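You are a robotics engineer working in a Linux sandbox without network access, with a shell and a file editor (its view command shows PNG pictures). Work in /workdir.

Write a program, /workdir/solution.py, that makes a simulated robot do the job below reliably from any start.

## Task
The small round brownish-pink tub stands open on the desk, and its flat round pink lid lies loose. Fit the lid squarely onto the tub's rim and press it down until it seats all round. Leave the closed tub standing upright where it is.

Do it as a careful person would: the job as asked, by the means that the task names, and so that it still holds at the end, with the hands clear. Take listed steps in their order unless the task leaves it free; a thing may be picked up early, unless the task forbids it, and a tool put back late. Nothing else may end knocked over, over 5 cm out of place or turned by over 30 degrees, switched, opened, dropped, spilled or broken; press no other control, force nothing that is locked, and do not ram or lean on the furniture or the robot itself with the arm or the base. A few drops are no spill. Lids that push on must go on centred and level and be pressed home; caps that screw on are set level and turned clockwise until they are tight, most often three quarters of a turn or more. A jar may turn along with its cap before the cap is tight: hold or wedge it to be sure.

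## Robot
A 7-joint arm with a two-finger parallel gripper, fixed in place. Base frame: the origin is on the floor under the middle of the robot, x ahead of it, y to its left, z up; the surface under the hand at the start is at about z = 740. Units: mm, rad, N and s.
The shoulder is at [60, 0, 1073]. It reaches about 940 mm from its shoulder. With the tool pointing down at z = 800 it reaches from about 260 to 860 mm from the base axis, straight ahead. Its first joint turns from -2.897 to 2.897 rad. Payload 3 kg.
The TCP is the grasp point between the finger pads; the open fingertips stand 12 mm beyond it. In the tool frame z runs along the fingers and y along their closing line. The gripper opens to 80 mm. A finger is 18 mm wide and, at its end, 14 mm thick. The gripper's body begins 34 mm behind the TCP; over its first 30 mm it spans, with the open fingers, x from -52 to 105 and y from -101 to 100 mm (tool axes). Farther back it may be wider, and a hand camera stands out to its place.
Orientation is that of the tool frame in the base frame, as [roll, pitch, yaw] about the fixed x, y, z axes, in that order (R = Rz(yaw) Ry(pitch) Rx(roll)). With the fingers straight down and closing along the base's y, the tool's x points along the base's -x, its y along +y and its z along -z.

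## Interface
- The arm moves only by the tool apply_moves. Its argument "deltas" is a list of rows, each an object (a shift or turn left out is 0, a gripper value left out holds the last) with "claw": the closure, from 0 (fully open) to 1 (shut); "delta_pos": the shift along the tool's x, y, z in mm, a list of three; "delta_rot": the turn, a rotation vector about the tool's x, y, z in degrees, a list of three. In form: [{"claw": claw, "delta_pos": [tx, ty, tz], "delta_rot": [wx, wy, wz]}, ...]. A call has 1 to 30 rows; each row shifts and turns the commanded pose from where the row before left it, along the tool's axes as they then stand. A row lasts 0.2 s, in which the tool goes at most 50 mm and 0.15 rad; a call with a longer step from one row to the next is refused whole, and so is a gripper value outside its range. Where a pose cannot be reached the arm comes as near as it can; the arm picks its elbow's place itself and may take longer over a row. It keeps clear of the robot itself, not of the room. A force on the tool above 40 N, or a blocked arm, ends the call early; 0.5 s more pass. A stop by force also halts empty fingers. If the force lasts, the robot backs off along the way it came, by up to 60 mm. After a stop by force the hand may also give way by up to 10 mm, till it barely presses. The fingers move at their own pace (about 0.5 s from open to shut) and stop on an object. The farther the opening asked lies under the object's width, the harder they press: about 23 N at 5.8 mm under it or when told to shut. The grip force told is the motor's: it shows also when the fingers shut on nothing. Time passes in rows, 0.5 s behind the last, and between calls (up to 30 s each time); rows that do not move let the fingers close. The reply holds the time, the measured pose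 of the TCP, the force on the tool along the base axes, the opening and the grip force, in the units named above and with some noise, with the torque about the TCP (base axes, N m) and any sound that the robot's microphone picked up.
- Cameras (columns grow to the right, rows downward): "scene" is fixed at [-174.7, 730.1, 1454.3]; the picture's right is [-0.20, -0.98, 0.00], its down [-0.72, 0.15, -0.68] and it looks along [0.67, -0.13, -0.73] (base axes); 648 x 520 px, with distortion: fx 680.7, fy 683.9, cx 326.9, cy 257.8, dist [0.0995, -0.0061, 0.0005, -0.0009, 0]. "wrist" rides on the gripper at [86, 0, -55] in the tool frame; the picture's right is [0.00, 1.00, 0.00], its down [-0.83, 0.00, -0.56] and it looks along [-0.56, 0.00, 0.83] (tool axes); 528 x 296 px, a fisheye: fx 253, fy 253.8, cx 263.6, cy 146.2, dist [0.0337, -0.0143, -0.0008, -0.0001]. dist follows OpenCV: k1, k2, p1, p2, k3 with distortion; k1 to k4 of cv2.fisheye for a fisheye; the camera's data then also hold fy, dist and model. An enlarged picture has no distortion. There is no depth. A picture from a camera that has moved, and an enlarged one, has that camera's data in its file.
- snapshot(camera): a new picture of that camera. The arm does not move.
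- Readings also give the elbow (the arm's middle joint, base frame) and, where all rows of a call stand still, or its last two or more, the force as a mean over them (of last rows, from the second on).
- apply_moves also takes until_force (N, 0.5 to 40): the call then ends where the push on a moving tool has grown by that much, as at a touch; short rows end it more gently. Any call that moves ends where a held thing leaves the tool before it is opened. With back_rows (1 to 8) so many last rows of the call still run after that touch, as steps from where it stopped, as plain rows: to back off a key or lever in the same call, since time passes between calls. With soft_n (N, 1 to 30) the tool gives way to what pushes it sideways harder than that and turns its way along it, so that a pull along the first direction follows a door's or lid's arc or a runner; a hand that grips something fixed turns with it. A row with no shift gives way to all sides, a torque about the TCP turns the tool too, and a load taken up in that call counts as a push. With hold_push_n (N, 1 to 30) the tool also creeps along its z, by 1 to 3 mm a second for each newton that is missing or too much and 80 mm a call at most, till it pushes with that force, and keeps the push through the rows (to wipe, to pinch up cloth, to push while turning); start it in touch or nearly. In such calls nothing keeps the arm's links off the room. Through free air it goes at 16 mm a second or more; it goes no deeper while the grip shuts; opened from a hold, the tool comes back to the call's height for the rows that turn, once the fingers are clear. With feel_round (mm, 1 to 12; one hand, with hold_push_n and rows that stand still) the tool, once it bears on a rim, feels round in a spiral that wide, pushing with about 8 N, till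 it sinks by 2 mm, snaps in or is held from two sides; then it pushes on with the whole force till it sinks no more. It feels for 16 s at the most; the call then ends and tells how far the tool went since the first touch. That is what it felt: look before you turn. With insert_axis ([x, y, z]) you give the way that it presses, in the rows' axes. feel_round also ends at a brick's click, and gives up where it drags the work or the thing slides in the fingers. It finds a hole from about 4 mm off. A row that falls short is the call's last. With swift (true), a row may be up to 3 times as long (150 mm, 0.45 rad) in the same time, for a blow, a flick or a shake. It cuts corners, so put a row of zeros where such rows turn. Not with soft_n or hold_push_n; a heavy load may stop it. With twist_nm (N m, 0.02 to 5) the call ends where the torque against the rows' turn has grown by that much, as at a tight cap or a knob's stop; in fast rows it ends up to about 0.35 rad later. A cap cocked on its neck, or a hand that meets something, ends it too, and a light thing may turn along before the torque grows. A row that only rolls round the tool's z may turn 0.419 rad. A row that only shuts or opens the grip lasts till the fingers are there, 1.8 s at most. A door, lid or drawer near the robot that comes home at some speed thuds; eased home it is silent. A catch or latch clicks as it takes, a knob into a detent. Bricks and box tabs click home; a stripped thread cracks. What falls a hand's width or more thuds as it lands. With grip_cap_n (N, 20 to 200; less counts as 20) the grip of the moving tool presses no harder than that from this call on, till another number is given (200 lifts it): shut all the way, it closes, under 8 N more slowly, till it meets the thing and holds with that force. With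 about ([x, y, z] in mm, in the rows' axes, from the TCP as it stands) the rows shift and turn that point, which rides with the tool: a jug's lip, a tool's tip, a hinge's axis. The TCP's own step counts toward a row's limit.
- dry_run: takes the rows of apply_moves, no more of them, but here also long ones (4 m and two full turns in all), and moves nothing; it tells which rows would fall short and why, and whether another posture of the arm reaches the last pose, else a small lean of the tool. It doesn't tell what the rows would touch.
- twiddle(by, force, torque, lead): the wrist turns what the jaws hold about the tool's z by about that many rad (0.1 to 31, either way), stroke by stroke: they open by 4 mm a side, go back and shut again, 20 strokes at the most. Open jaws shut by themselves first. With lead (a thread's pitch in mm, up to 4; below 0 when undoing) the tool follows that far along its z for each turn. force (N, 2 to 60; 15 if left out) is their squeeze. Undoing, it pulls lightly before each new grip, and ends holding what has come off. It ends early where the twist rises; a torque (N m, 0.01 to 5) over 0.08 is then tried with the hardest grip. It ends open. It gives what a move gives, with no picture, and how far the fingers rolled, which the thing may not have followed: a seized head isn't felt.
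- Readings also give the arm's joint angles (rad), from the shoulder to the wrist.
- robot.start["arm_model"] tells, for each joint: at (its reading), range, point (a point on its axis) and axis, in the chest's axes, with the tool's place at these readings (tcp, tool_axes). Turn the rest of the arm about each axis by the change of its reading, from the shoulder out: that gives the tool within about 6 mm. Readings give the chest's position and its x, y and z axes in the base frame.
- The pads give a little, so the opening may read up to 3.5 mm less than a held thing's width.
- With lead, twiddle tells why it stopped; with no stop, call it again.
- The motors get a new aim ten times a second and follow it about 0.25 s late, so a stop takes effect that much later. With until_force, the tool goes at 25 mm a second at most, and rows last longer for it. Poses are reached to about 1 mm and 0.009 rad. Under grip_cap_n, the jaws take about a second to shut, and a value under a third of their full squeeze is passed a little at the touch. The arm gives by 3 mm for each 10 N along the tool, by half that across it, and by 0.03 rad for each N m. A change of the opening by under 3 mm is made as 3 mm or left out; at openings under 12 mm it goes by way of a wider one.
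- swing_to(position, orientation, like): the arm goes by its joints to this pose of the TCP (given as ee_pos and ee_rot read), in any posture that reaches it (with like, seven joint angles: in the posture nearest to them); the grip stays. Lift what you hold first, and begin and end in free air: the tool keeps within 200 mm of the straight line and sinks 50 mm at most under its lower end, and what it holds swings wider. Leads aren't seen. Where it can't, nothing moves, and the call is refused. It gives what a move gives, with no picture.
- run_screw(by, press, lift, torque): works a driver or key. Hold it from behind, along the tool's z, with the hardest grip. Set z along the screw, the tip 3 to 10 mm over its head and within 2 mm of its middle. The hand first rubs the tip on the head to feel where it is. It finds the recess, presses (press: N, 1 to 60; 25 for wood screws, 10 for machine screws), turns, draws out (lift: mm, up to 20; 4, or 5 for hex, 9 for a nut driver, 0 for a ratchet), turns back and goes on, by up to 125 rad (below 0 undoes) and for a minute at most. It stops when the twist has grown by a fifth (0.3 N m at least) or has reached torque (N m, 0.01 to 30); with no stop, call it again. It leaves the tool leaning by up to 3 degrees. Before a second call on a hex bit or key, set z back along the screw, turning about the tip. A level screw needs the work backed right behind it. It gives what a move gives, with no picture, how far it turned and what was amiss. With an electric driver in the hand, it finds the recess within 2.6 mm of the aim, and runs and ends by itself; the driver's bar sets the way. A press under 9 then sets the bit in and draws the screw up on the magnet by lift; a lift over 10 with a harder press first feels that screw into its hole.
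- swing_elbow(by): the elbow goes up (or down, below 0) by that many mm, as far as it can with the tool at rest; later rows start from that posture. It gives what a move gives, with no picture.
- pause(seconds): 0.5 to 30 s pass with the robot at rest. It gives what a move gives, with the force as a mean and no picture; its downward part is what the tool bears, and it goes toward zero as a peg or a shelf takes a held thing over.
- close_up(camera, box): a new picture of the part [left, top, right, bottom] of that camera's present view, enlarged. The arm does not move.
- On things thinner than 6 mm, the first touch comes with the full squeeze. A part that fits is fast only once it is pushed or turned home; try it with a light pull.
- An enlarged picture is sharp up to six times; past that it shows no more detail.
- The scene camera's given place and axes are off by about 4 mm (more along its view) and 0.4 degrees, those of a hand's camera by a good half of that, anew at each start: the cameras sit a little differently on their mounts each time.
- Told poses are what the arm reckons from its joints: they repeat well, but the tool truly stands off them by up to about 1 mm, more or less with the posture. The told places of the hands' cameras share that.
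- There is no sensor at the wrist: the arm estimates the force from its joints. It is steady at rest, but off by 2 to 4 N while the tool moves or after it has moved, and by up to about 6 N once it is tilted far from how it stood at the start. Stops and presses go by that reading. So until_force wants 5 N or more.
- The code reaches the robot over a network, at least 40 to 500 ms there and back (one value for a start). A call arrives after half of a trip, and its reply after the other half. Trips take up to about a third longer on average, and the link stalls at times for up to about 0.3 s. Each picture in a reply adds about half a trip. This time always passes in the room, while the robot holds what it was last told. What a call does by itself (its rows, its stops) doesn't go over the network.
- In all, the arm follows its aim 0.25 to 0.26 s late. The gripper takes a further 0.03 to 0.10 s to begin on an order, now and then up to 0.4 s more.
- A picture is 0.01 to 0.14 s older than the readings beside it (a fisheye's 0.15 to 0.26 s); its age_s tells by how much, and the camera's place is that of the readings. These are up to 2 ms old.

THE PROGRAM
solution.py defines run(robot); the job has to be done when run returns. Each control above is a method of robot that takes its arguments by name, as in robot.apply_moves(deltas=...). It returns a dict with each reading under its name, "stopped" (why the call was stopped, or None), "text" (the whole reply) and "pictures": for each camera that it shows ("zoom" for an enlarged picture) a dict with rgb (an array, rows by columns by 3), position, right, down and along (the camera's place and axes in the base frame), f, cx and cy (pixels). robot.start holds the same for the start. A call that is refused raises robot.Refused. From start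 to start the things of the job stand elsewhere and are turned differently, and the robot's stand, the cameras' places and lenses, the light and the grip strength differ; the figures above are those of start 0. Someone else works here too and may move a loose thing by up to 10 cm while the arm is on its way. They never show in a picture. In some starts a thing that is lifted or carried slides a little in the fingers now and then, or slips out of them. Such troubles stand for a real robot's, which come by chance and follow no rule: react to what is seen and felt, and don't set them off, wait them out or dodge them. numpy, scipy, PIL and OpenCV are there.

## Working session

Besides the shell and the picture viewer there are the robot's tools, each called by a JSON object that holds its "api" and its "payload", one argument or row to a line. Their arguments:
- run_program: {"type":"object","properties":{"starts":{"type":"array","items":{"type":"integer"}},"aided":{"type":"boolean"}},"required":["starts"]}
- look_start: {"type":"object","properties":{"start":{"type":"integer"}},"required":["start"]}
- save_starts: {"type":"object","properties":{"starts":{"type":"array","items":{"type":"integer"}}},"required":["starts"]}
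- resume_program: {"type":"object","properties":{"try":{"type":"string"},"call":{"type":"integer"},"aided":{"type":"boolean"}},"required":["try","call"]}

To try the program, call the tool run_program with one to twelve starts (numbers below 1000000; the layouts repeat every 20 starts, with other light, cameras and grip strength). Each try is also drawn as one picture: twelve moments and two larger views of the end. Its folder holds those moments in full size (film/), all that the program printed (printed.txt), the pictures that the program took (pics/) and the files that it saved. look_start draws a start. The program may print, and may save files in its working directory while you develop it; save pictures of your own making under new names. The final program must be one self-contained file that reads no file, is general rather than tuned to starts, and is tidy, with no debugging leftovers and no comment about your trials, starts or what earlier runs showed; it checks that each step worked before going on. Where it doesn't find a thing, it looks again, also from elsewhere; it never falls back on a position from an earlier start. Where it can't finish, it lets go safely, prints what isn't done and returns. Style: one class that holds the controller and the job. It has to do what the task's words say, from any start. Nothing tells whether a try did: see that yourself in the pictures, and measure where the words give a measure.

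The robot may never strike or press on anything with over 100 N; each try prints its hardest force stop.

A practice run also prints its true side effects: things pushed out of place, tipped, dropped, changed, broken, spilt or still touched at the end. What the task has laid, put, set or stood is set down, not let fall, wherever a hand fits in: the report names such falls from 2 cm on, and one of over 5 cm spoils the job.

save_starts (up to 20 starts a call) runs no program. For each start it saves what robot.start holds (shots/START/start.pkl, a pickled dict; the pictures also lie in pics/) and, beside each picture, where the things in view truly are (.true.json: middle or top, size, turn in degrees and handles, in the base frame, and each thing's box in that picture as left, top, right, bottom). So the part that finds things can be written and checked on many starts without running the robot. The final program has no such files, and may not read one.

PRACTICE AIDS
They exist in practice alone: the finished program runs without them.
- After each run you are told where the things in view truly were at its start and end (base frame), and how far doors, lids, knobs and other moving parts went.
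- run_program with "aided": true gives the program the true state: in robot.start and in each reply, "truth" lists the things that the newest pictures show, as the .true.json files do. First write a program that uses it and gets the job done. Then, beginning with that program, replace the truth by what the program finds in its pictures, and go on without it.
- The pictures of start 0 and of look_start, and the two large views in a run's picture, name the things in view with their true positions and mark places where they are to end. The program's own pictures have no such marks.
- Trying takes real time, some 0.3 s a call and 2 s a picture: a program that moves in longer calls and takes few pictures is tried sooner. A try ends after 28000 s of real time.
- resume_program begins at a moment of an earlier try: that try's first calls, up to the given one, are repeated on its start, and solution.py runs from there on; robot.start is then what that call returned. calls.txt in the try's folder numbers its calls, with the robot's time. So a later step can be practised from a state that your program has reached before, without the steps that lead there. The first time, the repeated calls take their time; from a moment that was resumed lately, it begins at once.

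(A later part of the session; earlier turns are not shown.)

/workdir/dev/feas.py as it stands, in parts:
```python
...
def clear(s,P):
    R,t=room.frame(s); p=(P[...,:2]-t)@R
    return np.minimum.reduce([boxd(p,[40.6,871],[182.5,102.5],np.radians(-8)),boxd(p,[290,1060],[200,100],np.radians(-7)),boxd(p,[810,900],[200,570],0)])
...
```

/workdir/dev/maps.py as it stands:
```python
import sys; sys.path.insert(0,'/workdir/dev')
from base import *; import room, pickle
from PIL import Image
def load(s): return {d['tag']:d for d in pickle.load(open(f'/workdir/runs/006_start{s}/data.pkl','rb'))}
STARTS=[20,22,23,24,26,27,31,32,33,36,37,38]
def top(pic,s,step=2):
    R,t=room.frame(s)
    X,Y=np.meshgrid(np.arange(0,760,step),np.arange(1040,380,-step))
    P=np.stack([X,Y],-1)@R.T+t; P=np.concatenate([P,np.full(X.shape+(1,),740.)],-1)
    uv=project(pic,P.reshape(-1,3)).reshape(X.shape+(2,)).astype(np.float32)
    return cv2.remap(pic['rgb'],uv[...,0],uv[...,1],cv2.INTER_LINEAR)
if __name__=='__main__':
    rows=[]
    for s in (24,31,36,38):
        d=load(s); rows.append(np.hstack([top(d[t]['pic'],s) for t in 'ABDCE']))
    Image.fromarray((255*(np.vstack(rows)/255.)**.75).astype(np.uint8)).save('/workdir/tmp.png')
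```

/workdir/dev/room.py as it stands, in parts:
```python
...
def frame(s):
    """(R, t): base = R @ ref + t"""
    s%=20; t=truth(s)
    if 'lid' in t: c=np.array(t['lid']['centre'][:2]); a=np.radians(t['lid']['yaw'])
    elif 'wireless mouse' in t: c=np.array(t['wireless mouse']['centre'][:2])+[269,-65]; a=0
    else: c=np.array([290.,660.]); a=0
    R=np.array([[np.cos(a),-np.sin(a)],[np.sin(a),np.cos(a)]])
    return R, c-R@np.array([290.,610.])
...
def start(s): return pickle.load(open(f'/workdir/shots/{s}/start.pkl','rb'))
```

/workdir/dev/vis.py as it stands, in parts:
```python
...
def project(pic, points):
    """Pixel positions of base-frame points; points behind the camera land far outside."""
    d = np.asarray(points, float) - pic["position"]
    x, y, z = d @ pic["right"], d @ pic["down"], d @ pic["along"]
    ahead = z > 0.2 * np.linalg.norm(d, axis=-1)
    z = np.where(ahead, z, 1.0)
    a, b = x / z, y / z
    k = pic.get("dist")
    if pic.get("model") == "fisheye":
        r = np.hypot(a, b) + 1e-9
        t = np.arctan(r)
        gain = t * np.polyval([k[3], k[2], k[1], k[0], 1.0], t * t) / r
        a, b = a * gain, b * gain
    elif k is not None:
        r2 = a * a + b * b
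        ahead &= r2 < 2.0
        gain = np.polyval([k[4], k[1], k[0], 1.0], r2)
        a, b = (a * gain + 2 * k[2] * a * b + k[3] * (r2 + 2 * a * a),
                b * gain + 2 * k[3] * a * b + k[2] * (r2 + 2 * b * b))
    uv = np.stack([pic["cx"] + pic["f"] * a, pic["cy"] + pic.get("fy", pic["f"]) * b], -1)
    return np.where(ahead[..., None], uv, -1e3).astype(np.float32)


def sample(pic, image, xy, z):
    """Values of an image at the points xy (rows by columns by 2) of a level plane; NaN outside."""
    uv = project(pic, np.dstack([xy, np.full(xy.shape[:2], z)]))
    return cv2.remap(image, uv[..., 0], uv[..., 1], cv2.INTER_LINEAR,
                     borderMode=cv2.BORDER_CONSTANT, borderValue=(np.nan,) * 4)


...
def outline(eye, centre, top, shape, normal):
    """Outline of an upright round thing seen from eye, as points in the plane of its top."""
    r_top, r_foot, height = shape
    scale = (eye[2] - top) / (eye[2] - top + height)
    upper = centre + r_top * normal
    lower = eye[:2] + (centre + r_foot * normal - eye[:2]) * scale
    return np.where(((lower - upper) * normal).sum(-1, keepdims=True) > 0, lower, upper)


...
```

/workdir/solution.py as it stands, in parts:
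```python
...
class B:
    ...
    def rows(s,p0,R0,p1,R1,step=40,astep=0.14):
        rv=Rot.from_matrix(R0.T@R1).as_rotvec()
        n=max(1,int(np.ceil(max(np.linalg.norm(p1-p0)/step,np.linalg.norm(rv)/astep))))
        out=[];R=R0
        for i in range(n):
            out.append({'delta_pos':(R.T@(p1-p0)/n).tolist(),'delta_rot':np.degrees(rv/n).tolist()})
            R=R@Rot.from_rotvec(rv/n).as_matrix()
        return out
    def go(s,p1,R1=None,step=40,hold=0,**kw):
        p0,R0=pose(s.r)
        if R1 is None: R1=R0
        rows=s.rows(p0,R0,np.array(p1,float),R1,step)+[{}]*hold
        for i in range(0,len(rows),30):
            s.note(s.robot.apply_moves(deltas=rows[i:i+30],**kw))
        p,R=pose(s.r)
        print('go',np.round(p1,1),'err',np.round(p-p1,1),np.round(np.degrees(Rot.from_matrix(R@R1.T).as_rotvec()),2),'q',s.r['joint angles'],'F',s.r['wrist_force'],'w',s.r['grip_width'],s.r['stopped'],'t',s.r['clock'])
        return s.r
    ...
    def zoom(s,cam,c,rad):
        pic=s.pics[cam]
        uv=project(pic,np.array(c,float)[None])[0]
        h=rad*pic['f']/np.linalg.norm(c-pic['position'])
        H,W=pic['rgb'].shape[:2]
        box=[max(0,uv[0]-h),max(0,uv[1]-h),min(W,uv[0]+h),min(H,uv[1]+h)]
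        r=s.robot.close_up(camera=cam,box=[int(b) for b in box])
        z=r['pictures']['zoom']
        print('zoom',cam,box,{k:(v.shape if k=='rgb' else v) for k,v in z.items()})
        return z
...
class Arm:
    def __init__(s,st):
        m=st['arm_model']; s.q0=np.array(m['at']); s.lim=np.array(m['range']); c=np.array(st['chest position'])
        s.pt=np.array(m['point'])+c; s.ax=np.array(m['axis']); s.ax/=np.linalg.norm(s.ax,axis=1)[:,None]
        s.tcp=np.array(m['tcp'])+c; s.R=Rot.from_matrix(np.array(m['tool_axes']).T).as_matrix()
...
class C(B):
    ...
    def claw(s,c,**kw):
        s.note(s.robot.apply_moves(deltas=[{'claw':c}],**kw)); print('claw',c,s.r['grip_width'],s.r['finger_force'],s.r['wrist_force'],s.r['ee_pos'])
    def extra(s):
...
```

View /workdir/tmp.png

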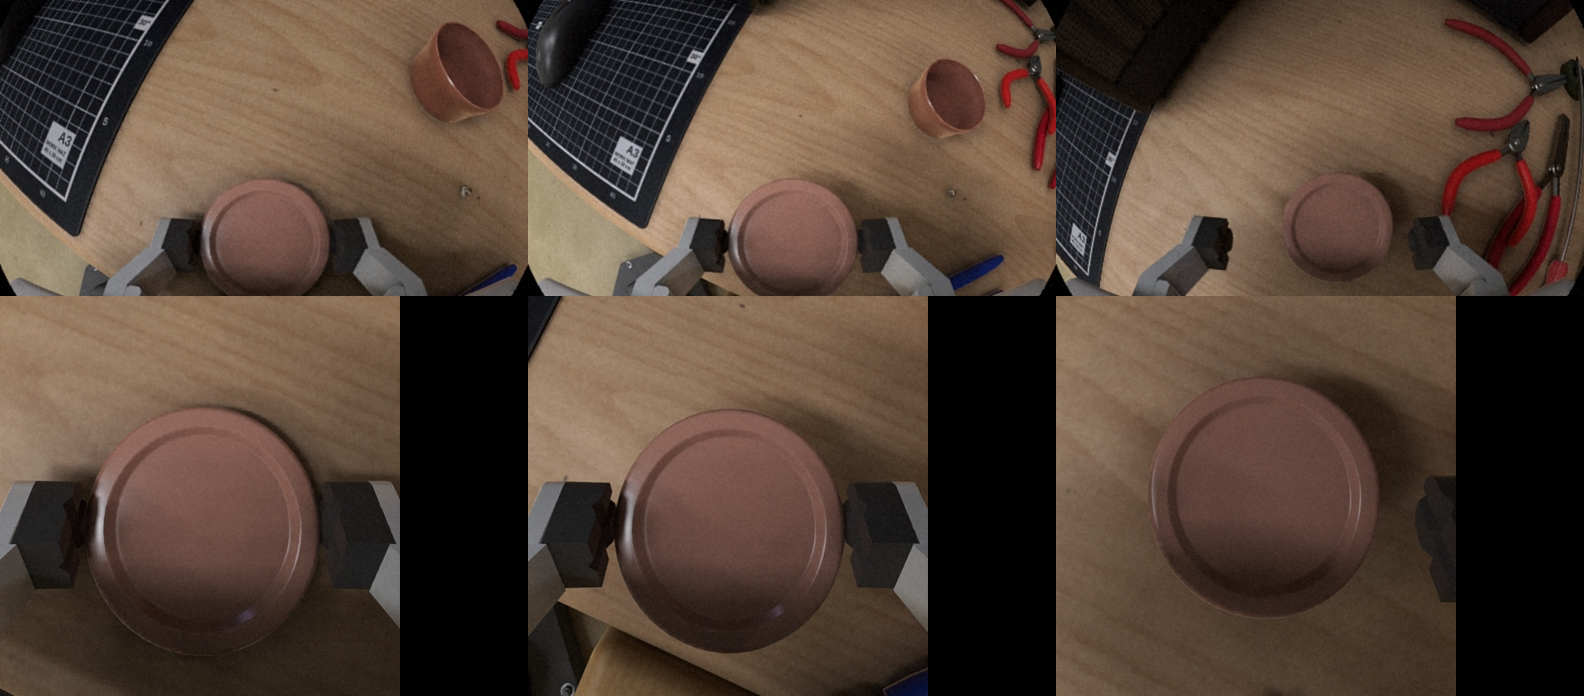

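```bash
cd /workdir && cp solution.py dev/collect_old.py && cat > dev/main.py <<'E'
"""Close the small tub: find it and its lid, pick the lid up and press it onto the rim.

The hand works leaning outward, which lengthens its reach and points its camera down.
Its orientation is told by two angles: turn, the heading of its camera side measured from
the direction away from the shoulder, and tilt, the lean of the fingers toward that heading.
"""
import itertools

import cv2
import numpy as np
from scipy.spatial.transform import Rotation

DESK_Z = 740.0
# Round things: radius at the top, radius at the foot, height.
LID = (28.2, 28.2, 8.5)
TUB = (25.1, 23.5, 31.0)
SEAT_HEIGHT = 25.0      # lower edge of the seated lid over the desk
CARRY_HEIGHT = 44.0     # lower edge of the carried lid over the desk
HOVER = 60.0            # fingertips over the lid while looking at it
STAND_OFF = 65.0        # held lid short of the tub while looking at both

PAD = np.array([-5.5, 0.0, 8.4])        # middle of the lowest pads of a leaning hand
TIP = np.array([-9.0, 0.0, 12.0])       # its lowest edge
UP = np.array([0.0, 0.0, 1.0])
TILTS = np.radians([35, 40, 45, 50])
# A leaning hand that heads straight outward locks its wrist, so it heads left or right.
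LEFT = np.radians(np.arange(25, 76, 2.5))
RIGHT = 2 * np.pi - LEFT
MAP_HALF, MAP_STEP = 450.0, 1.5


def tool_rotation(heading, tilt):
    out = np.array([np.cos(heading), np.sin(heading), 0.0])
    x = np.cos(tilt) * out + np.sin(tilt) * UP
    z = np.sin(tilt) * out - np.cos(tilt) * UP
    return np.column_stack([x, np.cross(z, x), z])


def ahead(rotation):
    """Level unit vector along the heading of the hand."""
    return np.cross(UP, rotation[:, 1])


def tcp_for(xy, tip_z, rotation):
    """TCP position that has the pads at xy and the fingertips at the height tip_z."""
    return np.r_[xy - (rotation @ PAD)[:2], tip_z - (rotation @ TIP)[2]]


def ring(count):
    angles = np.arange(count) * 2 * np.pi / count
    return np.column_stack([np.cos(angles), np.sin(angles)])


def grid(centre, half, step):
    axis = np.arange(-half, half + step / 2, step)
    return np.dstack(np.meshgrid(centre[0] + axis, centre[1] + axis))


def hand_hull():
    """Points on the open hand, its camera and the wrist, in the tool frame."""
    points = []
    for z, half_x, half_y in ((-34, 16, 94), (-45, 19, 100), (-70, 22, 101), (-110, 28, 99)):
        points += itertools.product((-half_x, half_x), np.linspace(-half_y, half_y, 15), (z,))
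    points += itertools.product((-9, 9), (-54, -40, 40, 54), (12, 0, -15))
    points += itertools.product((-52, -35), (-16, 0, 16), (-47, -65, -85))
    points += itertools.product((75, 103), (-14, 14), (-46, -76))
    points += [(x, y, z) for x, y in 46 * ring(10) for z in (-140, -180)]
    return np.array(points, float)


def project(pic, points):
    """Pixel positions of base-frame points; points behind the camera land far outside."""
    d = np.asarray(points, float) - pic["position"]
    x, y, z = d @ pic["right"], d @ pic["down"], d @ pic["along"]
    in_front = z > 0.2 * np.linalg.norm(d, axis=-1)
    z = np.where(in_front, z, 1.0)
    a, b = x / z, y / z
    k = pic.get("dist")
    if pic.get("model") == "fisheye":
        r = np.hypot(a, b) + 1e-9
        t = np.arctan(r)
        gain = t * np.polyval([k[3], k[2], k[1], k[0], 1.0], t * t) / r
        a, b = a * gain, b * gain
    elif k is not None:
        r2 = a * a + b * b
        in_front &= r2 < 1.0
        gain = np.polyval([k[4], k[1], k[0], 1.0], r2)
        a, b = (a * gain + 2 * k[2] * a * b + k[3] * (r2 + 2 * a * a),
                b * gain + 2 * k[3] * a * b + k[2] * (r2 + 2 * b * b))
    uv = np.stack([pic["cx"] + pic["f"] * a, pic["cy"] + pic.get("fy", pic["f"]) * b], -1)
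    return np.where(in_front[..., None], uv, -1e3).astype(np.float32)


def sample(pic, image, xy, z):
    """Values of an image at the points xy (rows by columns by 2) of a level plane; NaN outside."""
    uv = project(pic, np.dstack([xy, np.full(xy.shape[:2], z)]))
    return cv2.remap(image, uv[..., 0], uv[..., 1], cv2.INTER_LINEAR,
                     borderMode=cv2.BORDER_CONSTANT, borderValue=(np.nan,) * 4)


def pixel_size(pic, point):
    return np.linalg.norm(point - pic["position"]) / pic["f"]


def colour_channels(pic, blur):
    """Logarithms of brightness, red over green and green over blue."""
    rgb = cv2.GaussianBlur(pic["rgb"].astype(np.float32), (0, 0), blur)
    r, g, b = np.log(rgb + 3.0).transpose(2, 0, 1)
    return np.dstack([np.log(rgb.mean(2) + 3.0), r - g, g - b])


def pinkness(pic, blur):
    """High on the lid and the tub, and nearly blind to shadows and wood grain."""
    channels = colour_channels(pic, blur)
    return channels[..., 1] - 0.85 * channels[..., 2]


def outline(eye, centre, top, shape, normal):
    """Outline of an upright round thing seen from eye, as points in the plane of its top."""
    r_top, r_foot, height = shape
    scale = (eye[2] - top) / (eye[2] - top + height)
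    upper = centre + r_top * normal
    lower = eye[:2] + (centre + r_foot * normal - eye[:2]) * scale
    return np.where(((lower - upper) * normal).sum(-1, keepdims=True) > 0, lower, upper)


def candidates(pic, shape, around, half):
    """Places at the height of around where a pink patch has the given outline, best first."""
    top = around[2]
    pink = pinkness(pic, float(np.clip(1.2 / pixel_size(pic, around), 0.8, 6.0)))
    cells = grid(around, half, 2.5)
    score = np.zeros(cells.shape[:2], np.float32)
    normals = ring(20)
    for normal in normals:
        edge = outline(pic["position"], cells, top, shape, normal)
        step = sample(pic, pink, edge - 3.5 * normal, top) - sample(pic, pink, edge + 3.5 * normal, top)
        score += np.nan_to_num(np.clip(step / 0.15, -0.5, 1.0)) / len(normals)
    found = []
    while len(found) < 10 and score.max() > 0.55:
        best = cells[np.unravel_index(score.argmax(), score.shape)]
        found.append(np.r_[best, top])
        score[np.linalg.norm(cells - best, axis=2) < 25] = 0
    return found


def fit_outline(pic, shape, guess, free_height):
    """Fit the outline to the edge of a pink patch: the middle of its top and the share that fits."""
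    eye = pic["position"]
    pixel = pixel_size(pic, guess)
    pink = pinkness(pic, max(0.7, 0.3 / pixel))
    normals = ring(90)
    tangents = normals[:, ::-1] * [-1, 1]
    tolerance = max(0.5, 0.8 * pixel)
    gap = int(max(6, 10 * pixel))
    place, share = np.array(guess, float), 0.0
    for reach in (7.0, 3.5, 2.0):
        offsets = np.arange(-reach - 0.1 * gap, reach + 0.1 * gap, 0.1)
        edge = outline(eye, place[:2], place[2], shape, normals)
        rays = edge[:, None] + offsets[:, None] * normals[:, None]
        profile = np.mean([sample(pic, pink, rays + side * tangents[:, None], place[2])
                           for side in (-0.7, 0.0, 0.7)], axis=0)
        drop = cv2.GaussianBlur(np.nan_to_num(profile[:, :-2 * gap] - profile[:, 2 * gap:]), (15, 1), 3)
        found = offsets[gap:-gap][drop.argmax(1)]
        valid = drop.max(1) > 0.05
        if valid.sum() < 20:
            return place, 0.0
        design = normals
        if free_height:
            growth = ((edge - eye[:2]) * normals).sum(1) / (eye[2] - place[2])
            design = np.column_stack([normals, growth])
        weight = valid.astype(float)
        for width in (8.0, 4.0, 2.0, 1.4, 1.0, 1.0):
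            shift = np.linalg.lstsq(design * weight[:, None], found * weight, rcond=None)[0]
            miss = np.abs(found - design @ shift)
            weight = valid / (1 + (miss / (width * tolerance)) ** 2)
        place[:len(shift)] += shift
        share = float(np.mean(valid & (miss < tolerance)))
    return place, share


def tint(pic, shape, place):
    """Colour channels of a thing's top less those of the desk beside it, or None if out of view."""
    channels = colour_channels(pic, 1.0)
    normals = ring(36)
    inner = place[:2] + np.linspace(0.2, 0.85, 6)[:, None, None] * shape[0] * normals
    outer = (outline(pic["position"], place[:2], place[2], shape, normals)
             + np.linspace(6, 20, 4)[:, None, None] * normals)
    inside, outside = (sample(pic, channels, xy, place[2]).reshape(-1, 3) for xy in (inner, outer))
    inside, outside = (values[np.isfinite(values[:, 0])] for values in (inside, outside))
    if min(len(inside), len(outside)) < 30:
        return None
    desk = outside[outside[:, 0] >= np.median(outside[:, 0])]
    return np.median(inside, 0) - np.median(desk, 0)


def has_colour(pic, shape, place):
    """Against the desk the lid is a light pink; the inside of the tub is darker and redder."""
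    colour = tint(pic, shape, place)
    if colour is None:
        return False
    light, red, yellow = colour
    depth = red - 0.15 * light
    if not (0.06 < red - yellow < 0.6 and -0.25 < yellow < 0.35):
        return False
    return -0.05 < depth < 0.25 if shape == LID else 0.22 < depth < 0.95


def read_desk(pic, cells):
    """Sort the map cells in a hand-camera picture: those seen, broad dark things and thin things.

    Broad, evenly dark things are taken to be tall; a ruled mat is not evenly dark.
    """
    view = sample(pic, colour_channels(pic, 0.5), cells, DESK_Z)
    rays = np.dstack([cells, np.full(cells.shape[:2], DESK_Z)]) - pic["position"]
    clear_of_fingers = rays @ pic["down"] < 0.2 * (rays @ pic["along"])
    seen = np.isfinite(view[..., 0]) & clear_of_fingers & (np.linalg.norm(rays, axis=2) < 700)
    if not seen.any():
        return seen, seen, seen
    values = view[seen]
    desk = np.median(values[values[:, 0] >= np.percentile(values[:, 0], 55)], axis=0)
    view = np.where(seen[..., None], view - desk, np.float32([-3, 0, 0]))
    narrow, broad = (cv2.getStructuringElement(cv2.MORPH_ELLIPSE, (2 * int(radius / MAP_STEP) + 1,) * 2)
                     for radius in (14, 20))
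    dark = cv2.morphologyEx(view[..., 0], cv2.MORPH_CLOSE, narrow) < np.log(0.35)
    odd = (np.linalg.norm(view[..., 1:], axis=2) > 0.33).astype(np.uint8)
    thin = cv2.morphologyEx(odd, cv2.MORPH_TOPHAT, broad)
    thin = cv2.morphologyEx(thin, cv2.MORPH_OPEN, np.ones((3, 3), np.uint8)) > 0
    return seen, seen & dark, seen & thin


def signed_distance(mask):
    """Distance of each map cell from the marked cells, negative inside them."""
    outside, inside = (cv2.distanceTransform(m.astype(np.uint8), cv2.DIST_L2, 5) for m in (~mask, mask))
    return MAP_STEP * (np.minimum(outside, 999) - np.minimum(inside, 999))


class LidFitter:
    """Moves the arm, keeps what has been seen of the desk, and does the job."""

    def __init__(self, robot):
        self.robot = robot
        self.state = robot.start
        joints = np.array(robot.start["arm_model"]["point"]) + robot.start["chest position"]
        self.shoulder = joints[1]
        self.arm_length = np.linalg.norm(joints[3] - joints[1]) + np.linalg.norm(joints[5] - joints[3])
        position, rotation = self.pose()
        wrist = rotation.T @ (joints[5] - position)
        self.wrist_back, self.wrist_side = -wrist[2], np.hypot(*wrist[:2])
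        self.hull = hand_hull()
        self.places = {LID: None, TUB: None}    # middles of the tops, as last seen
        self.cells = None                       # map of the desk
        self.seen = self.light = self.thin = None
        self.bumps = []                         # places and turns at which the hand met something
        self.desk_z = DESK_Z                    # as felt by the fingertips
        self.height_error = 0.0                 # of the hand camera
        self.picked_at = None
        self.snapped = False

    # ---- moving ----

    def pose(self):
        return np.array(self.state["ee_pos"]), Rotation.from_euler("xyz", self.state["ee_rot"]).as_matrix()

    def azimuth(self, point):
        return np.arctan2(point[1] - self.shoulder[1], point[0] - self.shoulder[0])

    def angles(self):
        """The present turn (0 to 2 pi) and tilt."""
        position, rotation = self.pose()
        out = ahead(rotation)
        turn = (np.arctan2(out[1], out[0]) - self.azimuth(position)) % (2 * np.pi)
        return turn, np.arctan2(rotation[2, 0], -rotation[2, 2])

    def rotation_at(self, point, turn, tilt):
        return tool_rotation(self.azimuth(point) + turn, tilt)

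    def tip_height(self):
        position, rotation = self.pose()
        return (position + rotation @ TIP)[2]

    def holding(self):
        return abs(self.state["grip_width"] - 2 * LID[0]) < 5 and self.state["finger_force"] > 5

    def send(self, rows, **options):
        """Run rows; True if nothing stopped them."""
        for first in range(0, len(rows), 30):
            self.state = self.robot.apply_moves(deltas=rows[first:first + 30], **options)
            if self.state["stopped"]:
                return False
        return True

    def grip(self, closure):
        self.send([{"claw": closure}])

    def shift(self, vector, step=30.0, **options):
        """Shift the commanded pose along the base axes; True if nothing stopped it."""
        count = max(1, int(np.ceil(np.linalg.norm(vector) / step)))
        row = {"delta_pos": (self.pose()[1].T @ vector / count).tolist()}
        return self.send([row] * count, **options)

    def move(self, goal, goal_rotation, step=30.0, **options):
        """Go straight to a pose, never turning through the locked wrist; True if it got there."""
        position, rotation = self.pose()
        turn, tilt = self.angles()
        out = ahead(goal_rotation)
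        goal_turn = (np.arctan2(out[1], out[0]) - self.azimuth(goal)) % (2 * np.pi)
        goal_tilt = np.arctan2(goal_rotation[2, 0], -goal_rotation[2, 2])
        swing = (self.azimuth(goal) - self.azimuth(position) + np.pi) % (2 * np.pi) - np.pi
        begin = np.r_[position, self.azimuth(position) + turn, tilt]
        change = np.r_[goal - position, swing + goal_turn - turn, goal_tilt - tilt]
        count = int(max(np.linalg.norm(change[:3]) / step, np.linalg.norm(change[3:]) / 0.11)) + 1
        rows = []
        for part in np.arange(1, count + 1) / count:
            following = tool_rotation(*(begin + part * change)[3:])
            rows.append({"delta_pos": (rotation.T @ change[:3] / count).tolist(),
                         "delta_rot": Rotation.from_matrix(rotation.T @ following).as_rotvec(degrees=True).tolist()})
            rotation = following
        return self.send(rows, **options) and np.linalg.norm(self.pose()[0] - goal) < 2.5

    def lookout(self):
        """A place high up and well short of the lid and the tub."""
        known = [p[:2] - self.shoulder[:2] for p in self.places.values() if p is not None]
        if not known:
            return np.r_[self.pose()[0][:2], DESK_Z + 260]
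        out = np.mean(known, axis=0)
        radius = np.clip(min(np.linalg.norm(known, axis=1)) - 170, 420, 540)
        return np.r_[self.shoulder[:2] + radius * out / np.linalg.norm(out), DESK_Z + 260]

    def roll_at_lookout(self, turn, tilt=0.0):
        """Large turns are made upright and far from everything."""
        spot = self.lookout()
        limits = np.radians([75, 320])
        if self.angles()[1] > 0.1:
            self.move(spot, self.rotation_at(spot, np.clip(self.angles()[0], *limits), 0.0))
        self.move(spot, self.rotation_at(spot, np.clip(turn, *limits), tilt))

    def travel(self, goal, turn, tilt, rotation):
        """Go to a working pose, the last part gently; True if it got there."""
        if abs(turn - self.angles()[0]) > np.pi / 2 or self.angles()[1] < 0.1:
            self.roll_at_lookout(turn)
            if not self.move(goal - 70 * ahead(rotation) + 70 * UP, rotation):
                return False
        if self.room(goal, rotation) > 25:
            return self.move(goal, rotation, 20.0)
        return self.move(goal, rotation, 5.0, until_force=10)

    def back_off(self):
        """Leave the place of work upward and backward."""
        rise = max(0.0, self.desk_z + CARRY_HEIGHT - self.tip_height())
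        self.shift(rise * UP, 10.0)
        self.shift(-40 * ahead(self.pose()[1]), 15.0)

    # ---- seeing ----

    def picture(self, camera):
        pic = self.robot.snapshot(camera=camera)["pictures"][camera]
        if camera == "wrist" and self.cells is not None:
            seen, dark, thin = read_desk(pic, self.cells)
            self.seen |= seen
            self.light |= seen & ~dark
            self.thin[seen] = thin[seen]
        return pic

    def enlarge(self, camera, pic, shape, place):
        """An enlarged picture of a thing with some desk around it, or None if it is out of view."""
        rows, columns = pic["rgb"].shape[:2]
        middle = project(pic, place)
        half = (shape[0] + 24) / pixel_size(pic, place)
        box = np.clip(np.r_[middle - half, middle + half], 0, [columns, rows] * 2).astype(int)
        if min(box[2:] - box[:2]) < half:
            return None
        return self.robot.close_up(camera=camera, box=box.tolist())["pictures"]["zoom"]

    def spot(self, camera, pic, shape, around, half):
        """Look for a thing in a camera's present picture; True if it was found and noted."""
        tops = [DESK_Z + shape[2]]
        if shape == LID and self.picked_at is not None:
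            tops.insert(0 if self.snapped else 1, DESK_Z + SEAT_HEIGHT + LID[2])
        for top in tops:
            found = candidates(pic, shape, np.r_[around[:2], top], half)
            for guess in [place for place in found if has_colour(pic, shape, place)][:3]:
                zoom = self.enlarge(camera, pic, shape, guess)
                if zoom is None:
                    continue
                near = np.linalg.norm(guess - pic["position"]) < 230
                place, share = fit_outline(zoom, shape, guess, near)
                self.log("spot", camera, shape == LID, place, share, tint(zoom, shape, place))
                if share > 0.36 and abs(place[2] - top) < 16 and has_colour(zoom, shape, place):
                    self.places[shape] = place
                    return True
        return False

    def scan(self, camera, shapes):
        """Look for things in the whole view of a camera; returns those not found."""
        pic = self.picture(camera)
        middle = pic["position"] + pic["along"] * (DESK_Z - pic["position"][2]) / pic["along"][2]
        half = 550 if camera == "scene" else 400
        return [shape for shape in shapes if not self.spot(camera, pic, shape, middle, half)]

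    def search(self, shapes):
        """Look for things with both cameras and in several directions; True if all were found."""
        missing = self.scan("scene", shapes)
        for turn in np.radians([180, 125, 235]):
            if missing:
                self.roll_at_lookout(turn, np.radians(-15))
                missing = self.scan("wrist", missing)
            if missing:
                missing = self.scan("scene", missing)
        return not missing

    def map_desk(self):
        """Start the map of what stands round the lid and the tub."""
        self.cells = grid((self.places[LID] + self.places[TUB]) / 2, MAP_HALF, MAP_STEP)
        self.seen, self.light, self.thin = np.zeros((3,) + self.cells.shape[:2], bool)
        self.picture("wrist")
        self.roll_at_lookout(np.pi, np.radians(-18))
        self.picture("wrist")

    # ---- planning ----

    def distances(self):
        return signed_distance(self.seen & ~self.light), signed_distance(self.thin)

    def room(self, position, rotation, distances=None):
        """Clearance of the hand at a pose; low things count less, as they may be lower still."""
        tall, thin = distances or self.distances()
        points = position + self.hull @ rotation.T
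        index = np.round((points[:, :2] - self.cells[0, 0]) / MAP_STEP).astype(int)
        column, row = np.clip(index, 0, len(tall) - 1).T
        height = points[:, 2] - self.desk_z
        from_tub = np.linalg.norm(points[:, :2] - self.places[TUB][:2], axis=1) - TUB[0]
        low = np.minimum(np.maximum(thin[row, column], height - 16), np.maximum(from_tub, height - TUB[2]))
        return min(tall[row, column].min(), 2 * low.min() + 10)

    def spare_reach(self, position, rotation):
        wrist = position - self.wrist_back * rotation[:, 2] - self.shoulder
        along = wrist @ rotation[:, 2]
        return self.arm_length - np.hypot(np.sqrt(wrist @ wrist - along ** 2) - self.wrist_side, along)

    def best_turn(self, xy, tip_z, turns, tilt, distances):
        """The margin and the turn that suit working at xy best."""
        options = []
        for turn in turns:
            rotation = self.rotation_at(xy, turn, tilt)
            position = tcp_for(xy, tip_z, rotation)
            margin = min(self.room(position, rotation, distances), 3 * self.spare_reach(position, rotation) - 6, 40)
            margin -= 4 * abs(min(turn, 2 * np.pi - turn) - np.radians(45))
            for place, bad_turn in self.bumps:
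                if np.linalg.norm(place - xy) < 20:
                    margin -= 30 * np.exp(-((turn - bad_turn) / 0.2) ** 2)
            options.append((margin, turn))
        return max(options)

    def plan_pick(self):
        """Turn and tilt for the lid; the lid stays level only if that tilt also serves at the tub."""
        lid, tub = self.places[LID], self.places[TUB]
        distances = self.distances()
        options = []
        for turns, tilt in itertools.product((LEFT, RIGHT), TILTS):
            pick, turn = self.best_turn(lid[:2], self.lid_bottom(), turns, tilt, distances)
            fit, _ = self.best_turn(tub[:2], self.desk_z + SEAT_HEIGHT, turns, tilt, distances)
            options.append((min(pick, fit) + 0.2 * (pick + fit) - 10 * abs(tilt - np.radians(40)), turn, tilt, pick, fit, _))
        self.log("plan", max(options)[3:5], np.degrees([max(options)[i] for i in (1, 2, 5)]))
        return max(options)[1:3]

    def plan_fit(self):
        """Turn for the tub, on the side the hand is on unless the other is much better."""
        turn, tilt = self.angles()
        sides = (LEFT, RIGHT) if turn < np.pi else (RIGHT, LEFT)
        distances = self.distances()
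        same, other = (self.best_turn(self.places[TUB][:2], self.desk_z + SEAT_HEIGHT, turns, tilt, distances)
                       for turns in sides)
        self.log("planfit", same[0], np.degrees(same[1]), other[0])
        return (other if same[0] < 0 and other[0] > same[0] + 15 else same)[1], tilt

    def note_bump(self, shape):
        self.log("bump", self.state["stopped"], self.state["wrist_force"], self.state["ee_pos"])
        self.bumps.append((self.places[shape][:2], self.angles()[0]))

    def lid_bottom(self):
        """Height of the loose lid's lower edge: on the desk, or wherever it is seen if well above."""
        bottom = self.places[LID][2] - self.height_error - LID[2]
        return bottom if bottom > self.desk_z + 12 else self.desk_z

    # ---- the job ----

    def approach(self, shape):
        """Bring the hand to where it sees a thing from close by; True if the thing is there.

        Otherwise the thing's place is brought up to date for the next attempt.
        """
        aim = self.places[shape]
        if shape == LID:
            turn, tilt = self.plan_pick()
            rotation = self.rotation_at(aim, turn, tilt)
            goal = tcp_for(aim[:2], self.lid_bottom() + HOVER, rotation)
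        else:
            turn, tilt = self.plan_fit()
            rotation = self.rotation_at(aim, turn, tilt)
            goal = tcp_for(aim[:2], self.desk_z + CARRY_HEIGHT, rotation) - STAND_OFF * ahead(rotation)
        if not self.travel(goal, turn, tilt, rotation):
            if shape == LID or self.holding():
                self.note_bump(shape)
                self.back_off()
            return False
        if not self.spot("wrist", self.picture("wrist"), shape, aim, 140):
            self.back_off()
            if not self.search([shape]):
                raise LookupError(f"the {'lid' if shape == LID else 'tub'} is nowhere to be seen")
            return False
        return np.linalg.norm(self.places[shape][:2] - aim[:2]) < 18

    def grasp(self):
        """Take the lid, just seen from above, by its edge and lift it."""
        lid, bottom = self.places[LID], self.lid_bottom()
        rotation = self.pose()[1]
        arrived = (self.move(tcp_for(lid[:2], bottom + 25, rotation), rotation, 10.0)
                   and self.move(tcp_for(lid[:2], bottom + 5, rotation), rotation, 3.0, until_force=7))
        if arrived and bottom == self.desk_z:
            self.shift(-14 * UP, 1.0, until_force=6)
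            self.log("touch", self.tip_height(), self.state["stopped"], self.state["wrist_force"])
            arrived = self.tip_height() < DESK_Z + 4
            if arrived:
                self.desk_z = self.tip_height()
                self.height_error = lid[2] - LID[2] - self.desk_z
                self.shift(0.8 * UP)
        elif arrived:
            arrived = self.shift(-4.5 * UP, 1.0, until_force=6)
        if not arrived:
            self.note_bump(LID)
            self.back_off()
            return
        self.grip(1.0)
        self.log("grip", self.state["grip_width"], self.state["finger_force"], self.tip_height())
        self.picked_at = lid[:2]
        if not self.holding():
            self.grip(0.0)
        self.shift((self.desk_z + CARRY_HEIGHT - self.tip_height()) * UP, 10.0)

    def held_lid(self):
        """Middle of the held lid's top as the hand camera sees it, or None."""
        position, rotation = self.pose()
        guess = position + rotation @ PAD + (3.0 + self.height_error) * UP
        pic = self.robot.snapshot(camera="wrist")["pictures"]["wrist"]
        zoom = self.enlarge("wrist", pic, LID, guess)
        fits = [fit_outline(zoom, LID, start, True) for start in [guess] + candidates(zoom, LID, guess, 20)[:1]]
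        place, share = max(fits, key=lambda fit: fit[1])
        self.log("held", place, place - guess, share)
        return place if share > 0.36 else None

    def press_on(self):
        """Centre the held lid over the tub, just seen from beside it, and press it home."""
        lid, tub = self.held_lid(), self.places[TUB]
        if lid is None:
            self.put_down()
            return
        position, rotation = self.pose()
        gap = lid[2] - LID[2] - tub[2]
        goal = position + np.r_[tub[:2] - lid[:2], 0.0]
        if gap < 8:
            self.shift((8 - gap) * UP)
            goal[2] += 8 - gap
            gap = 8
        gently = self.room(goal, rotation) < 25
        arrived = self.move(goal, rotation, 3.0, until_force=8) if gently else self.move(goal, rotation, 15.0)
        self.log("over", self.pose()[0] - goal, gap, self.state["wrist_force"])
        if not (arrived and self.shift((2 - gap) * UP, 3.0, until_force=8)):
            if self.holding():
                self.note_bump(TUB)
            self.back_off()
            return
        self.shift(-21 * UP, 1.0, until_force=17)
        self.snapped = "snap" in self.state["text"]
        self.log("press", self.snapped, self.tip_height() - self.desk_z, self.state["stopped"], self.state["wrist_force"])
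        if self.snapped:
            self.places[LID] = np.r_[tub[:2], tub[2] + SEAT_HEIGHT + LID[2] - TUB[2]]
            self.release()
        else:
            self.back_off()

    def release(self):
        """Take the load off the fingers, open them and lift them clear."""
        for _ in range(4):
            load = self.state["wrist_force"][2]
            if load < 3:
                break
            self.shift(0.4 * load * UP, 2.0)
        self.grip(0.0)
        self.shift(30 * UP, 10.0)

    def put_down(self):
        """Set the held lid back on the desk where it was taken from."""
        rotation = self.rotation_at(self.picked_at, *self.angles())
        self.move(tcp_for(self.picked_at, self.desk_z + CARRY_HEIGHT, rotation), rotation, 5.0, until_force=10)
        self.shift(-(CARRY_HEIGHT + 3) * UP, 2.0, until_force=6)
        self.places[LID] = np.r_[self.picked_at, self.desk_z + LID[2]]
        self.release()

    def is_closed(self):
        """The lid has snapped home and is seen centred on the tub, at its seated height."""
        miss = self.places[LID] - self.places[TUB] - (SEAT_HEIGHT + LID[2] - TUB[2]) * UP
        if self.snapped: self.log("closed?", miss)
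        return self.snapped and np.linalg.norm(miss[:2]) < 7 and abs(miss[2]) < 5

    def close_tub(self):
        """Work until the tub is closed; each round acts on what is held and seen at that time."""
        if not self.search([LID, TUB]):
            raise LookupError("the lid and the tub were not both found")
        self.map_desk()
        for _ in range(20):
            if self.holding():
                if self.approach(TUB) and self.holding():
                    self.press_on()
                continue
            if self.state["grip_width"] < 75:
                self.grip(0.0)
            if self.approach(LID):
                if self.is_closed():
                    return True
                self.snapped = False
                self.grasp()
        return False

    def run(self):
        try:
            trouble = None if self.close_tub() else "the lid would not seat"
        except (LookupError, self.robot.Refused) as error:
            trouble = str(error)
        if self.holding():
            self.put_down()
        if self.angles()[1] > 0.1:
            self.shift(60 * UP - 90 * ahead(self.pose()[1]))
        print(f"The tub is not closed: {trouble}." if trouble else "The lid is seated on the tub.")

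    def log(self, *values):
        print(*[np.round(v, 2) if isinstance(v, (float, tuple, np.ndarray, np.floating)) else v for v in values])


def run(robot):
    LidFitter(robot).run()
E
cd dev && cat > t_spot.py <<'E'
from maps import load, STARTS, room
from main import *
np.set_printoptions(linewidth=200,precision=2,suppress=True,floatmode='fixed')
for s in range(20):
    pic=room.start(s)['pictures']['scene']
    c=(pic['position']+pic['along']*(740-pic['position'][2])/pic['along'][2])[:2]; out=[]
    for shape,tr in ((LID,room.lid(s)),(TUB,room.tub(s))):
        f=candidates(pic,shape,np.r_[c,DESK_Z+shape[2]],550)
        out.append(''.join(('*' if np.linalg.norm(p[:2]-tr)<20 else 'x') if has_colour(pic,shape,p) else ('!' if np.linalg.norm(p[:2]-tr)<20 else '.') for p in f)+str([tint(pic,shape,p) for p in f if np.linalg.norm(p[:2]-tr)<20][:1]).replace('array',''))
    print(s,*out)
for s in STARTS:
    d=load(s); o=[]
    for tag,shape,c in (('zlid',LID,room.lid(s)),('ztub',TUB,room.tub(s))):
        pic=d[tag]['pic']; p,sh=fit_outline(pic,shape,np.r_[c+[2,-2],DESK_Z+shape[2]],True); o+=[p-np.r_[c,DESK_Z+shape[2]]]; o+=['%.2f'%sh,tint(pic,shape,p)]
    print(s,o[3]-o[0],o[1],o[4],o[2],o[5])
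E
python t_spot.py
```

```text
0 *.......x.[([-0.06,  0.11, -0.11], dtype=float32)] *...x.x...[([-0.68,  0.29, -0.08], dtype=float32)]
1 *....xx...[([-0.08,  0.12, -0.12], dtype=float32)] .*..xx.x..[([-0.64,  0.26, -0.08], dtype=float32)]
2 *..[([-0.05,  0.11, -0.10], dtype=float32)] *....[([-0.72,  0.29, -0.04], dtype=float32)]
3 *.[([-0.06,  0.09, -0.08], dtype=float32)] *.[([-1.32,  0.38,  0.07], dtype=float32)]
4 *...[([-0.07,  0.11, -0.11], dtype=float32)] *.....[([-0.71,  0.25, -0.06], dtype=float32)]
5 *.x..[([-0.04,  0.11, -0.10], dtype=float32)] *....[([-0.71,  0.30, -0.04], dtype=float32)]
6 .![([ 0.47, -0.09, -0.19], dtype=float32)] *..[([-1.51,  0.43,  0.08], dtype=float32)]
7 *........x[([-0.03,  0.11, -0.13], dtype=float32)] .*.x......[([-0.72,  0.28, -0.07], dtype=float32)]
8 *.[([ 0.09,  0.02, -0.14], dtype=float32)] *.[([-1.28,  0.36,  0.03], dtype=float32)]
9 *....x..x.[([-0.05,  0.11, -0.12], dtype=float32)] *......x..[([-0.68,  0.28, -0.08], dtype=float32)]
10 *...x.....[([-0.06,  0.12, -0.13], dtype=float32)] *.........[([-0.67,  0.27, -0.08], dtype=float32)]
11 *.[([-0.12,  0.12, -0.08], dtype=float32)] *.[([-1.29,  0.40,  0.04], dtype=float32)]
12 *.........[([-0.05,  0.12, -0.12], dtype=float32)] .*...x....[([-0.68,  0.27, -0.08], dtype=float32)]
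13 *..[([-0.04,  0.10, -0.11], dtype=float32)] *xx...[([-0.68,  0.26, -0.06], dtype=float32)]
14 *..xxx..[([-0.05,  0.11, -0.11], dtype=float32)] .*...x[([-0.68,  0.30, -0.07], dtype=float32)]
15 *...x.....[([-0.05,  0.11, -0.13], dtype=float32)] *x....x...[([-0.64,  0.25, -0.08], dtype=float32)]
16 *...x.....[([-0.16,  0.12, -0.11], dtype=float32)] *.........[([-0.81,  0.28, -0.07], dtype=float32)]
17 *..xx.[([-0.05,  0.10, -0.11], dtype=float32)] *.x...x.xx[([-0.73,  0.27, -0.05], dtype=float32)]
18 .*....x...[([-0.05,  0.11, -0.12], dtype=float32)] *.........[([-0.68,  0.28, -0.09], dtype=float32)]
19 *..x[([-0.12,  0.13, -0.09], dtype=float32)] *...[([-1.16,  0.27, -0.05], dtype=float32)]
20 [0.16 0.77 0.28] 1.00 0.91 [-0.23  0.12 -0.08] [-0.72  0.26 -0.04]
22 [-0.24  0.15 -0.08] 1.00 0.86 [-0.24  0.13 -0.08] [-0.73  0.27 -0.05]
23 [ 0.88  1.24 -0.33] 1.00 0.98 [-0.29  0.14 -0.08] [-0.79  0.31 -0.03]
24 [ 1.01 -1.15  0.00] 1.00 0.96 [-0.27  0.13 -0.08] [-0.78  0.31 -0.01]
26 [ 1.00 -0.91  0.01] 1.00 1.00 [-0.22  0.12 -0.08] [-0.80  0.30 -0.03]
27 [ 0.37  1.03 -0.20] 1.00 0.94 [-0.24  0.12 -0.08] [-0.84  0.31 -0.03]
31 [ 1.02 -0.40 -0.39] 1.00 0.90 [-0.25  0.12 -0.08] [-0.78  0.32 -0.04]
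32 [ 0.90 -0.03  0.30] 1.00 0.93 [-0.25  0.13 -0.08] [-0.84  0.31 -0.02]
33 [ 0.67 -0.03 -0.51] 1.00 0.96 [-0.27  0.13 -0.08] [-0.67  0.26 -0.03]
36 [ 0.18  0.27 -0.22] 1.00 1.00 [-0.29  0.12 -0.08] [-0.59  0.27 -0.05]
37 [ 0.15  0.33 -0.16] 1.00 0.87 [-0.27  0.14 -0.08] [-0.86  0.28 -0.05]
38 [ 0.65  0.56 -0.03] 1.00 0.83 [-0.18  0.12 -0.09] [-0.71  0.30 -0.04]
```

```bash
cd /workdir && sed -i 's/return -0.05 < depth < 0.25 if shape == LID else 0.22 < depth < 0.95/return -0.3 < depth < 0.27 if shape == LID else 0.25 < depth < 0.95/' dev/main.py && cp dev/main.py solution.py
```

```text
(no output)
```

{"api": "run_program", "payload": {
  "starts": [41,56]
}}

```text
start 41: the program ran to its end; ended at 18 s after 24 calls; force stops 0; side effects: none; picture: runs/007_start41/film.png
truly, at the start (base frame, mm): small tub middle [356.0, 724.0, 756.0], turned -77.0 degrees; lid middle [290.0, 610.0, 745.0], turned 0.0 degrees; wireless mouse middle [21.0, 675.0, 761.0], turned -1.0 degrees; right mouse button middle [35.0, 701.0, 766.0], slid to -0.0 (shut 0.0, open 1.0); scroll wheel middle [21.0, 706.0, 767.0], turned to -0.0 degrees (shut 0.0, open 360.0); glass side door middle [22.0, 766.0, 1027.0], turned to -0.0 degrees (shut 0.0, open 110.0); left mouse button middle [7.0, 702.0, 766.0], slid to -0.0 (shut 0.0, open 1.0); wire nippers middle [396.0, 594.0, 746.0], turned 0.0 degrees; wire nippers handle middle [417.0, 582.0, 746.0], turned to -0.0 degrees (shut 0.0, open 32.0); work mat middle [-25.0, 714.0, 741.0], turned 0.0 degrees; bottom front fan rotor middle [192.0, 822.0, 869.0], turned to -0.0 degrees (shut 0.0, open 360.0); case screw middle [386.0, 669.0, 743.0], turned 0.0 degrees
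truly, at the end (base frame, mm): small tub middle [356.0, 724.0, 756.0], turned -77.0 degrees; lid middle [290.0, 610.0, 745.0], turned 0.0 degrees; wire nippers middle [396.0, 594.0, 746.0], turned 0.0 degrees; wire nippers handle middle [417.0, 582.0, 746.0], turned to -0.0 degrees (shut 0.0, open 32.0); case screw middle [386.0, 669.0, 743.0], turned 0.0 degrees; glass side door middle [22.0, 766.0, 1027.0], turned to -0.0 degrees (shut 0.0, open 110.0); wireless mouse middle [21.0, 675.0, 761.0], turned -1.0 degrees; right mouse button middle [35.0, 701.0, 766.0], slid to -0.0 (shut 0.0, open 1.0); work mat middle [-25.0, 714.0, 741.0], turned 0.0 degrees
truly, parts that move: right mouse button slides from 0 (shut) to 1 (open) mm: -0 at the start, -0 to -0 on the way, -0 at the end; scroll wheel turns from 0 (shut) to 360 (open) degrees: -0 at the start, -0 to -0 on the way, -0 at the end; glass side door turns from 0 (shut) to 110 (open) degrees: -0 at the start, -0 to -0 on the way, -0 at the end; left mouse button slides from 0 (shut) to 1 (open) mm: -0 at the start, -0 to -0 on the way, -0 at the end; wire nippers handle turns from 0 (shut) to 32 (open) degrees: -0 at the start, -0 to -0 on the way, -0 at the end; bottom front fan rotor turns from 0 (shut) to 360 (open) degrees: -0 at the start, -0 to -0 on the way, -0 at the end
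spot scene True [293.78 600.75 748.5 ] 0.29 [-0.05  0.12 -0.12]
spot scene True [ 199.4  1206.68  748.5 ] 0.1 [-0.21 -0.01  0.02]
spot scene False [358.72 715.05 771.  ] 0.08 [-0.8   0.31 -0.03]
spot scene False [-411.22  993.86  771.  ] 0.16 [-0.07  0.16 -0.03]
spot scene False [-371.33  971.24  771.  ] 0.14 [-0.22  0.67  0.57]
spot wrist True [289.39 613.27 748.5 ] 0.94 [-0.05  0.11 -0.13]
spot wrist False [355.96 729.86 771.  ] 0.18 [-0.49  0.24 -0.08]
spot wrist False [412.06 845.22 771.  ] 0.2 [-0.62  0.23 -0.01]
spot scene False [358.71 715.02 771.  ] 0.07 [-0.8   0.31 -0.03]
spot wrist False [358.06 727.92 771.  ] 0.3 [-0.51  0.26 -0.08]
spot scene False [358.54 714.88 771.  ] 0.12 [-0.75  0.32 -0.04]
spot wrist False [354.08 727.46 771.  ] 0.22 [-0.61  0.27 -0.06]
spot wrist False [425.47 848.84 771.  ] 0.1 [-0.26  0.09 -0.  ]
spot scene False [358.52 714.89 771.  ] 0.12 [-0.77  0.32 -0.04]
The tub is not closed: the lid and the tub were not both found.

start 56: the program ran to its end; ended at 45 s after 31 calls; force stops 0; side effects: none; picture: runs/007_start56/film.png
truly, at the start (base frame, mm): small tub middle [863.0, 364.0, 756.0], turned -67.0 degrees; lid middle [707.0, 226.0, 745.0], turned -45.0 degrees; wireless mouse middle [563.0, 462.0, 761.0], turned -46.0 degrees
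truly, at the end (base frame, mm): small tub middle [864.0, 364.0, 756.0], turned -66.0 degrees; lid middle [864.0, 364.0, 770.0], turned -66.0 degrees; case screw middle [817.0, 201.0, 743.0], turned -45.0 degrees; small pliers middle [951.0, 249.0, 747.0], turned -45.0 degrees; wire nippers middle [772.0, 140.0, 746.0], turned -45.0 degrees; small pliers handle middle [968.0, 221.0, 754.0], turned to 0.0 degrees (shut 0.0, open 32.0); combination pliers middle [985.0, 209.0, 746.0], turned -45.0 degrees; wire nippers handle middle [778.0, 116.0, 746.0], turned to 0.4 degrees (shut 0.0, open 32.0); long-handled pliers handle middle [998.0, 278.0, 745.0], turned to 0.0 degrees (shut 0.0, open 32.0); front panel lead middle [1033.0, 391.0, 943.0]; combination pliers handle middle [984.0, 177.0, 746.0], turned to 0.0 degrees (shut 0.0, open 32.0); front panel plug middle [1033.0, 391.0, 820.0], turned -52.0 degrees; long-handled pliers middle [1029.0, 315.0, 745.0], turned -45.0 degrees; long screwdriver middle [1027.0, 179.0, 753.0], turned 140.0 degrees; empty computer case middle [1019.0, 511.0, 950.0], turned -52.0 degrees; right mouse button middle [592.0, 471.0, 766.0], slid to -0.0 (shut 0.0, open 1.0)
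truly, parts that move: glass side door turns from 0 (shut) to 110 (open) degrees: -0 at the start, -0 to -0 on the way, -0 at the end; wire nippers handle turns from 0 (shut) to 32 (open) degrees: -0 at the start, -0 to 0.4 on the way, 0.4 at the end; right mouse button slides from 0 (shut) to 1 (open) mm: -0 at the start, -0 to -0 on the way, -0 at the end; computer power button slides from 0 (shut) to 2 (open) mm: -0 at the start, -0 to -0 on the way, -0 at the end; scroll wheel turns from 0 (shut) to 360 (open) degrees: -0 at the start, -0 to -0 on the way, -0 at the end; left mouse button slides from 0 (shut) to 1 (open) mm: -0 at the start, -0 to -0 on the way, -0 at the end; cooler fan rotor turns from 0 (shut) to 360 (open) degrees: 0 at the start, 0 to 0 on the way, 0 at the end; small pliers handle turns from 0 (shut) to 32 (open) degrees: 0 at the start, 0 to 0 on the way, 0 at the end
spot scene True [712.09 227.83 748.5 ] 1.0 [-0.08  0.12 -0.13]
spot scene False [870.39 368.04 771.  ] 0.46 [-0.61  0.26 -0.06]
plan [38.78 -2.37] [62.5 50.  32.5]
spot wrist True [706.88 223.91 752.12] 1.0 [-0.18  0.13 -0.08]
touch 743.45 stopped in row 6: the force on the tool changed by as much as was asked; the commanded pose now lies on the row's line, as far along as the tool got [-1.2, 0.1, 0.7]
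grip 56.6 34.2 744.49
planfit -2.36 35.0 -31.4
spot wrist False [862.34 362.47 774.68] 0.74 [-0.6   0.27 -0.03]
held [837.15 313.43 795.05] [-0.22  1.43 -0.41] 0.9
over [-0.79  0.56  0.4 ] 11.87 [1.6, 0.3, -2.6]
press True 26.26 stopped in row 21: the force on the tool changed by as much as was asked; the commanded pose now lies on the row's line, as far along as the tool got [0.4, 0.3, 2.7]
plan [11.46 11.46] [37.5 50.  37.5]
spot wrist True [862.55 361.98 777.27] 1.0 [-0.25  0.1  -0.09]
closed? [ 0.22 -0.49  0.09]
The lid is seated on the tub.
```

```bash
cd /workdir && cat > dev/show.py <<'E'
import sys, glob, json, numpy as np
from PIL import Image, ImageDraw
def loadpic(path):
    d=json.load(open(path[:-4]+'.json'))
    for k in ('position','right','down','along','dist'):
        if k in d: d[k]=np.array(d[k])
    d['rgb']=np.array(Image.open(path).convert('RGB')); return d
def sheet(paths,w=380,h=300,cols=4,gamma=1.0):
    rows=(len(paths)+cols-1)//cols; W=Image.new('RGB',(w*cols,h*rows))
    for i,p in enumerate(paths):
        im=Image.open(p).convert('RGB'); im.thumbnail((w,h)); ImageDraw.Draw(im).text((3,3),'/'.join(p.split('/')[-3::2]),fill=(255,255,0)); W.paste(im,(w*(i%cols),h*(i//cols)))
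    W.save('/workdir/tmp.png')
if __name__=='__main__':
    sheet([p for a in sys.argv[1:] for p in sorted(glob.glob(a))])
E
python dev/show.py 'runs/007_start41/pics/00*.png' 'runs/007_start41/pics/01[0-2]*.png'
```

```text
(no output)
```

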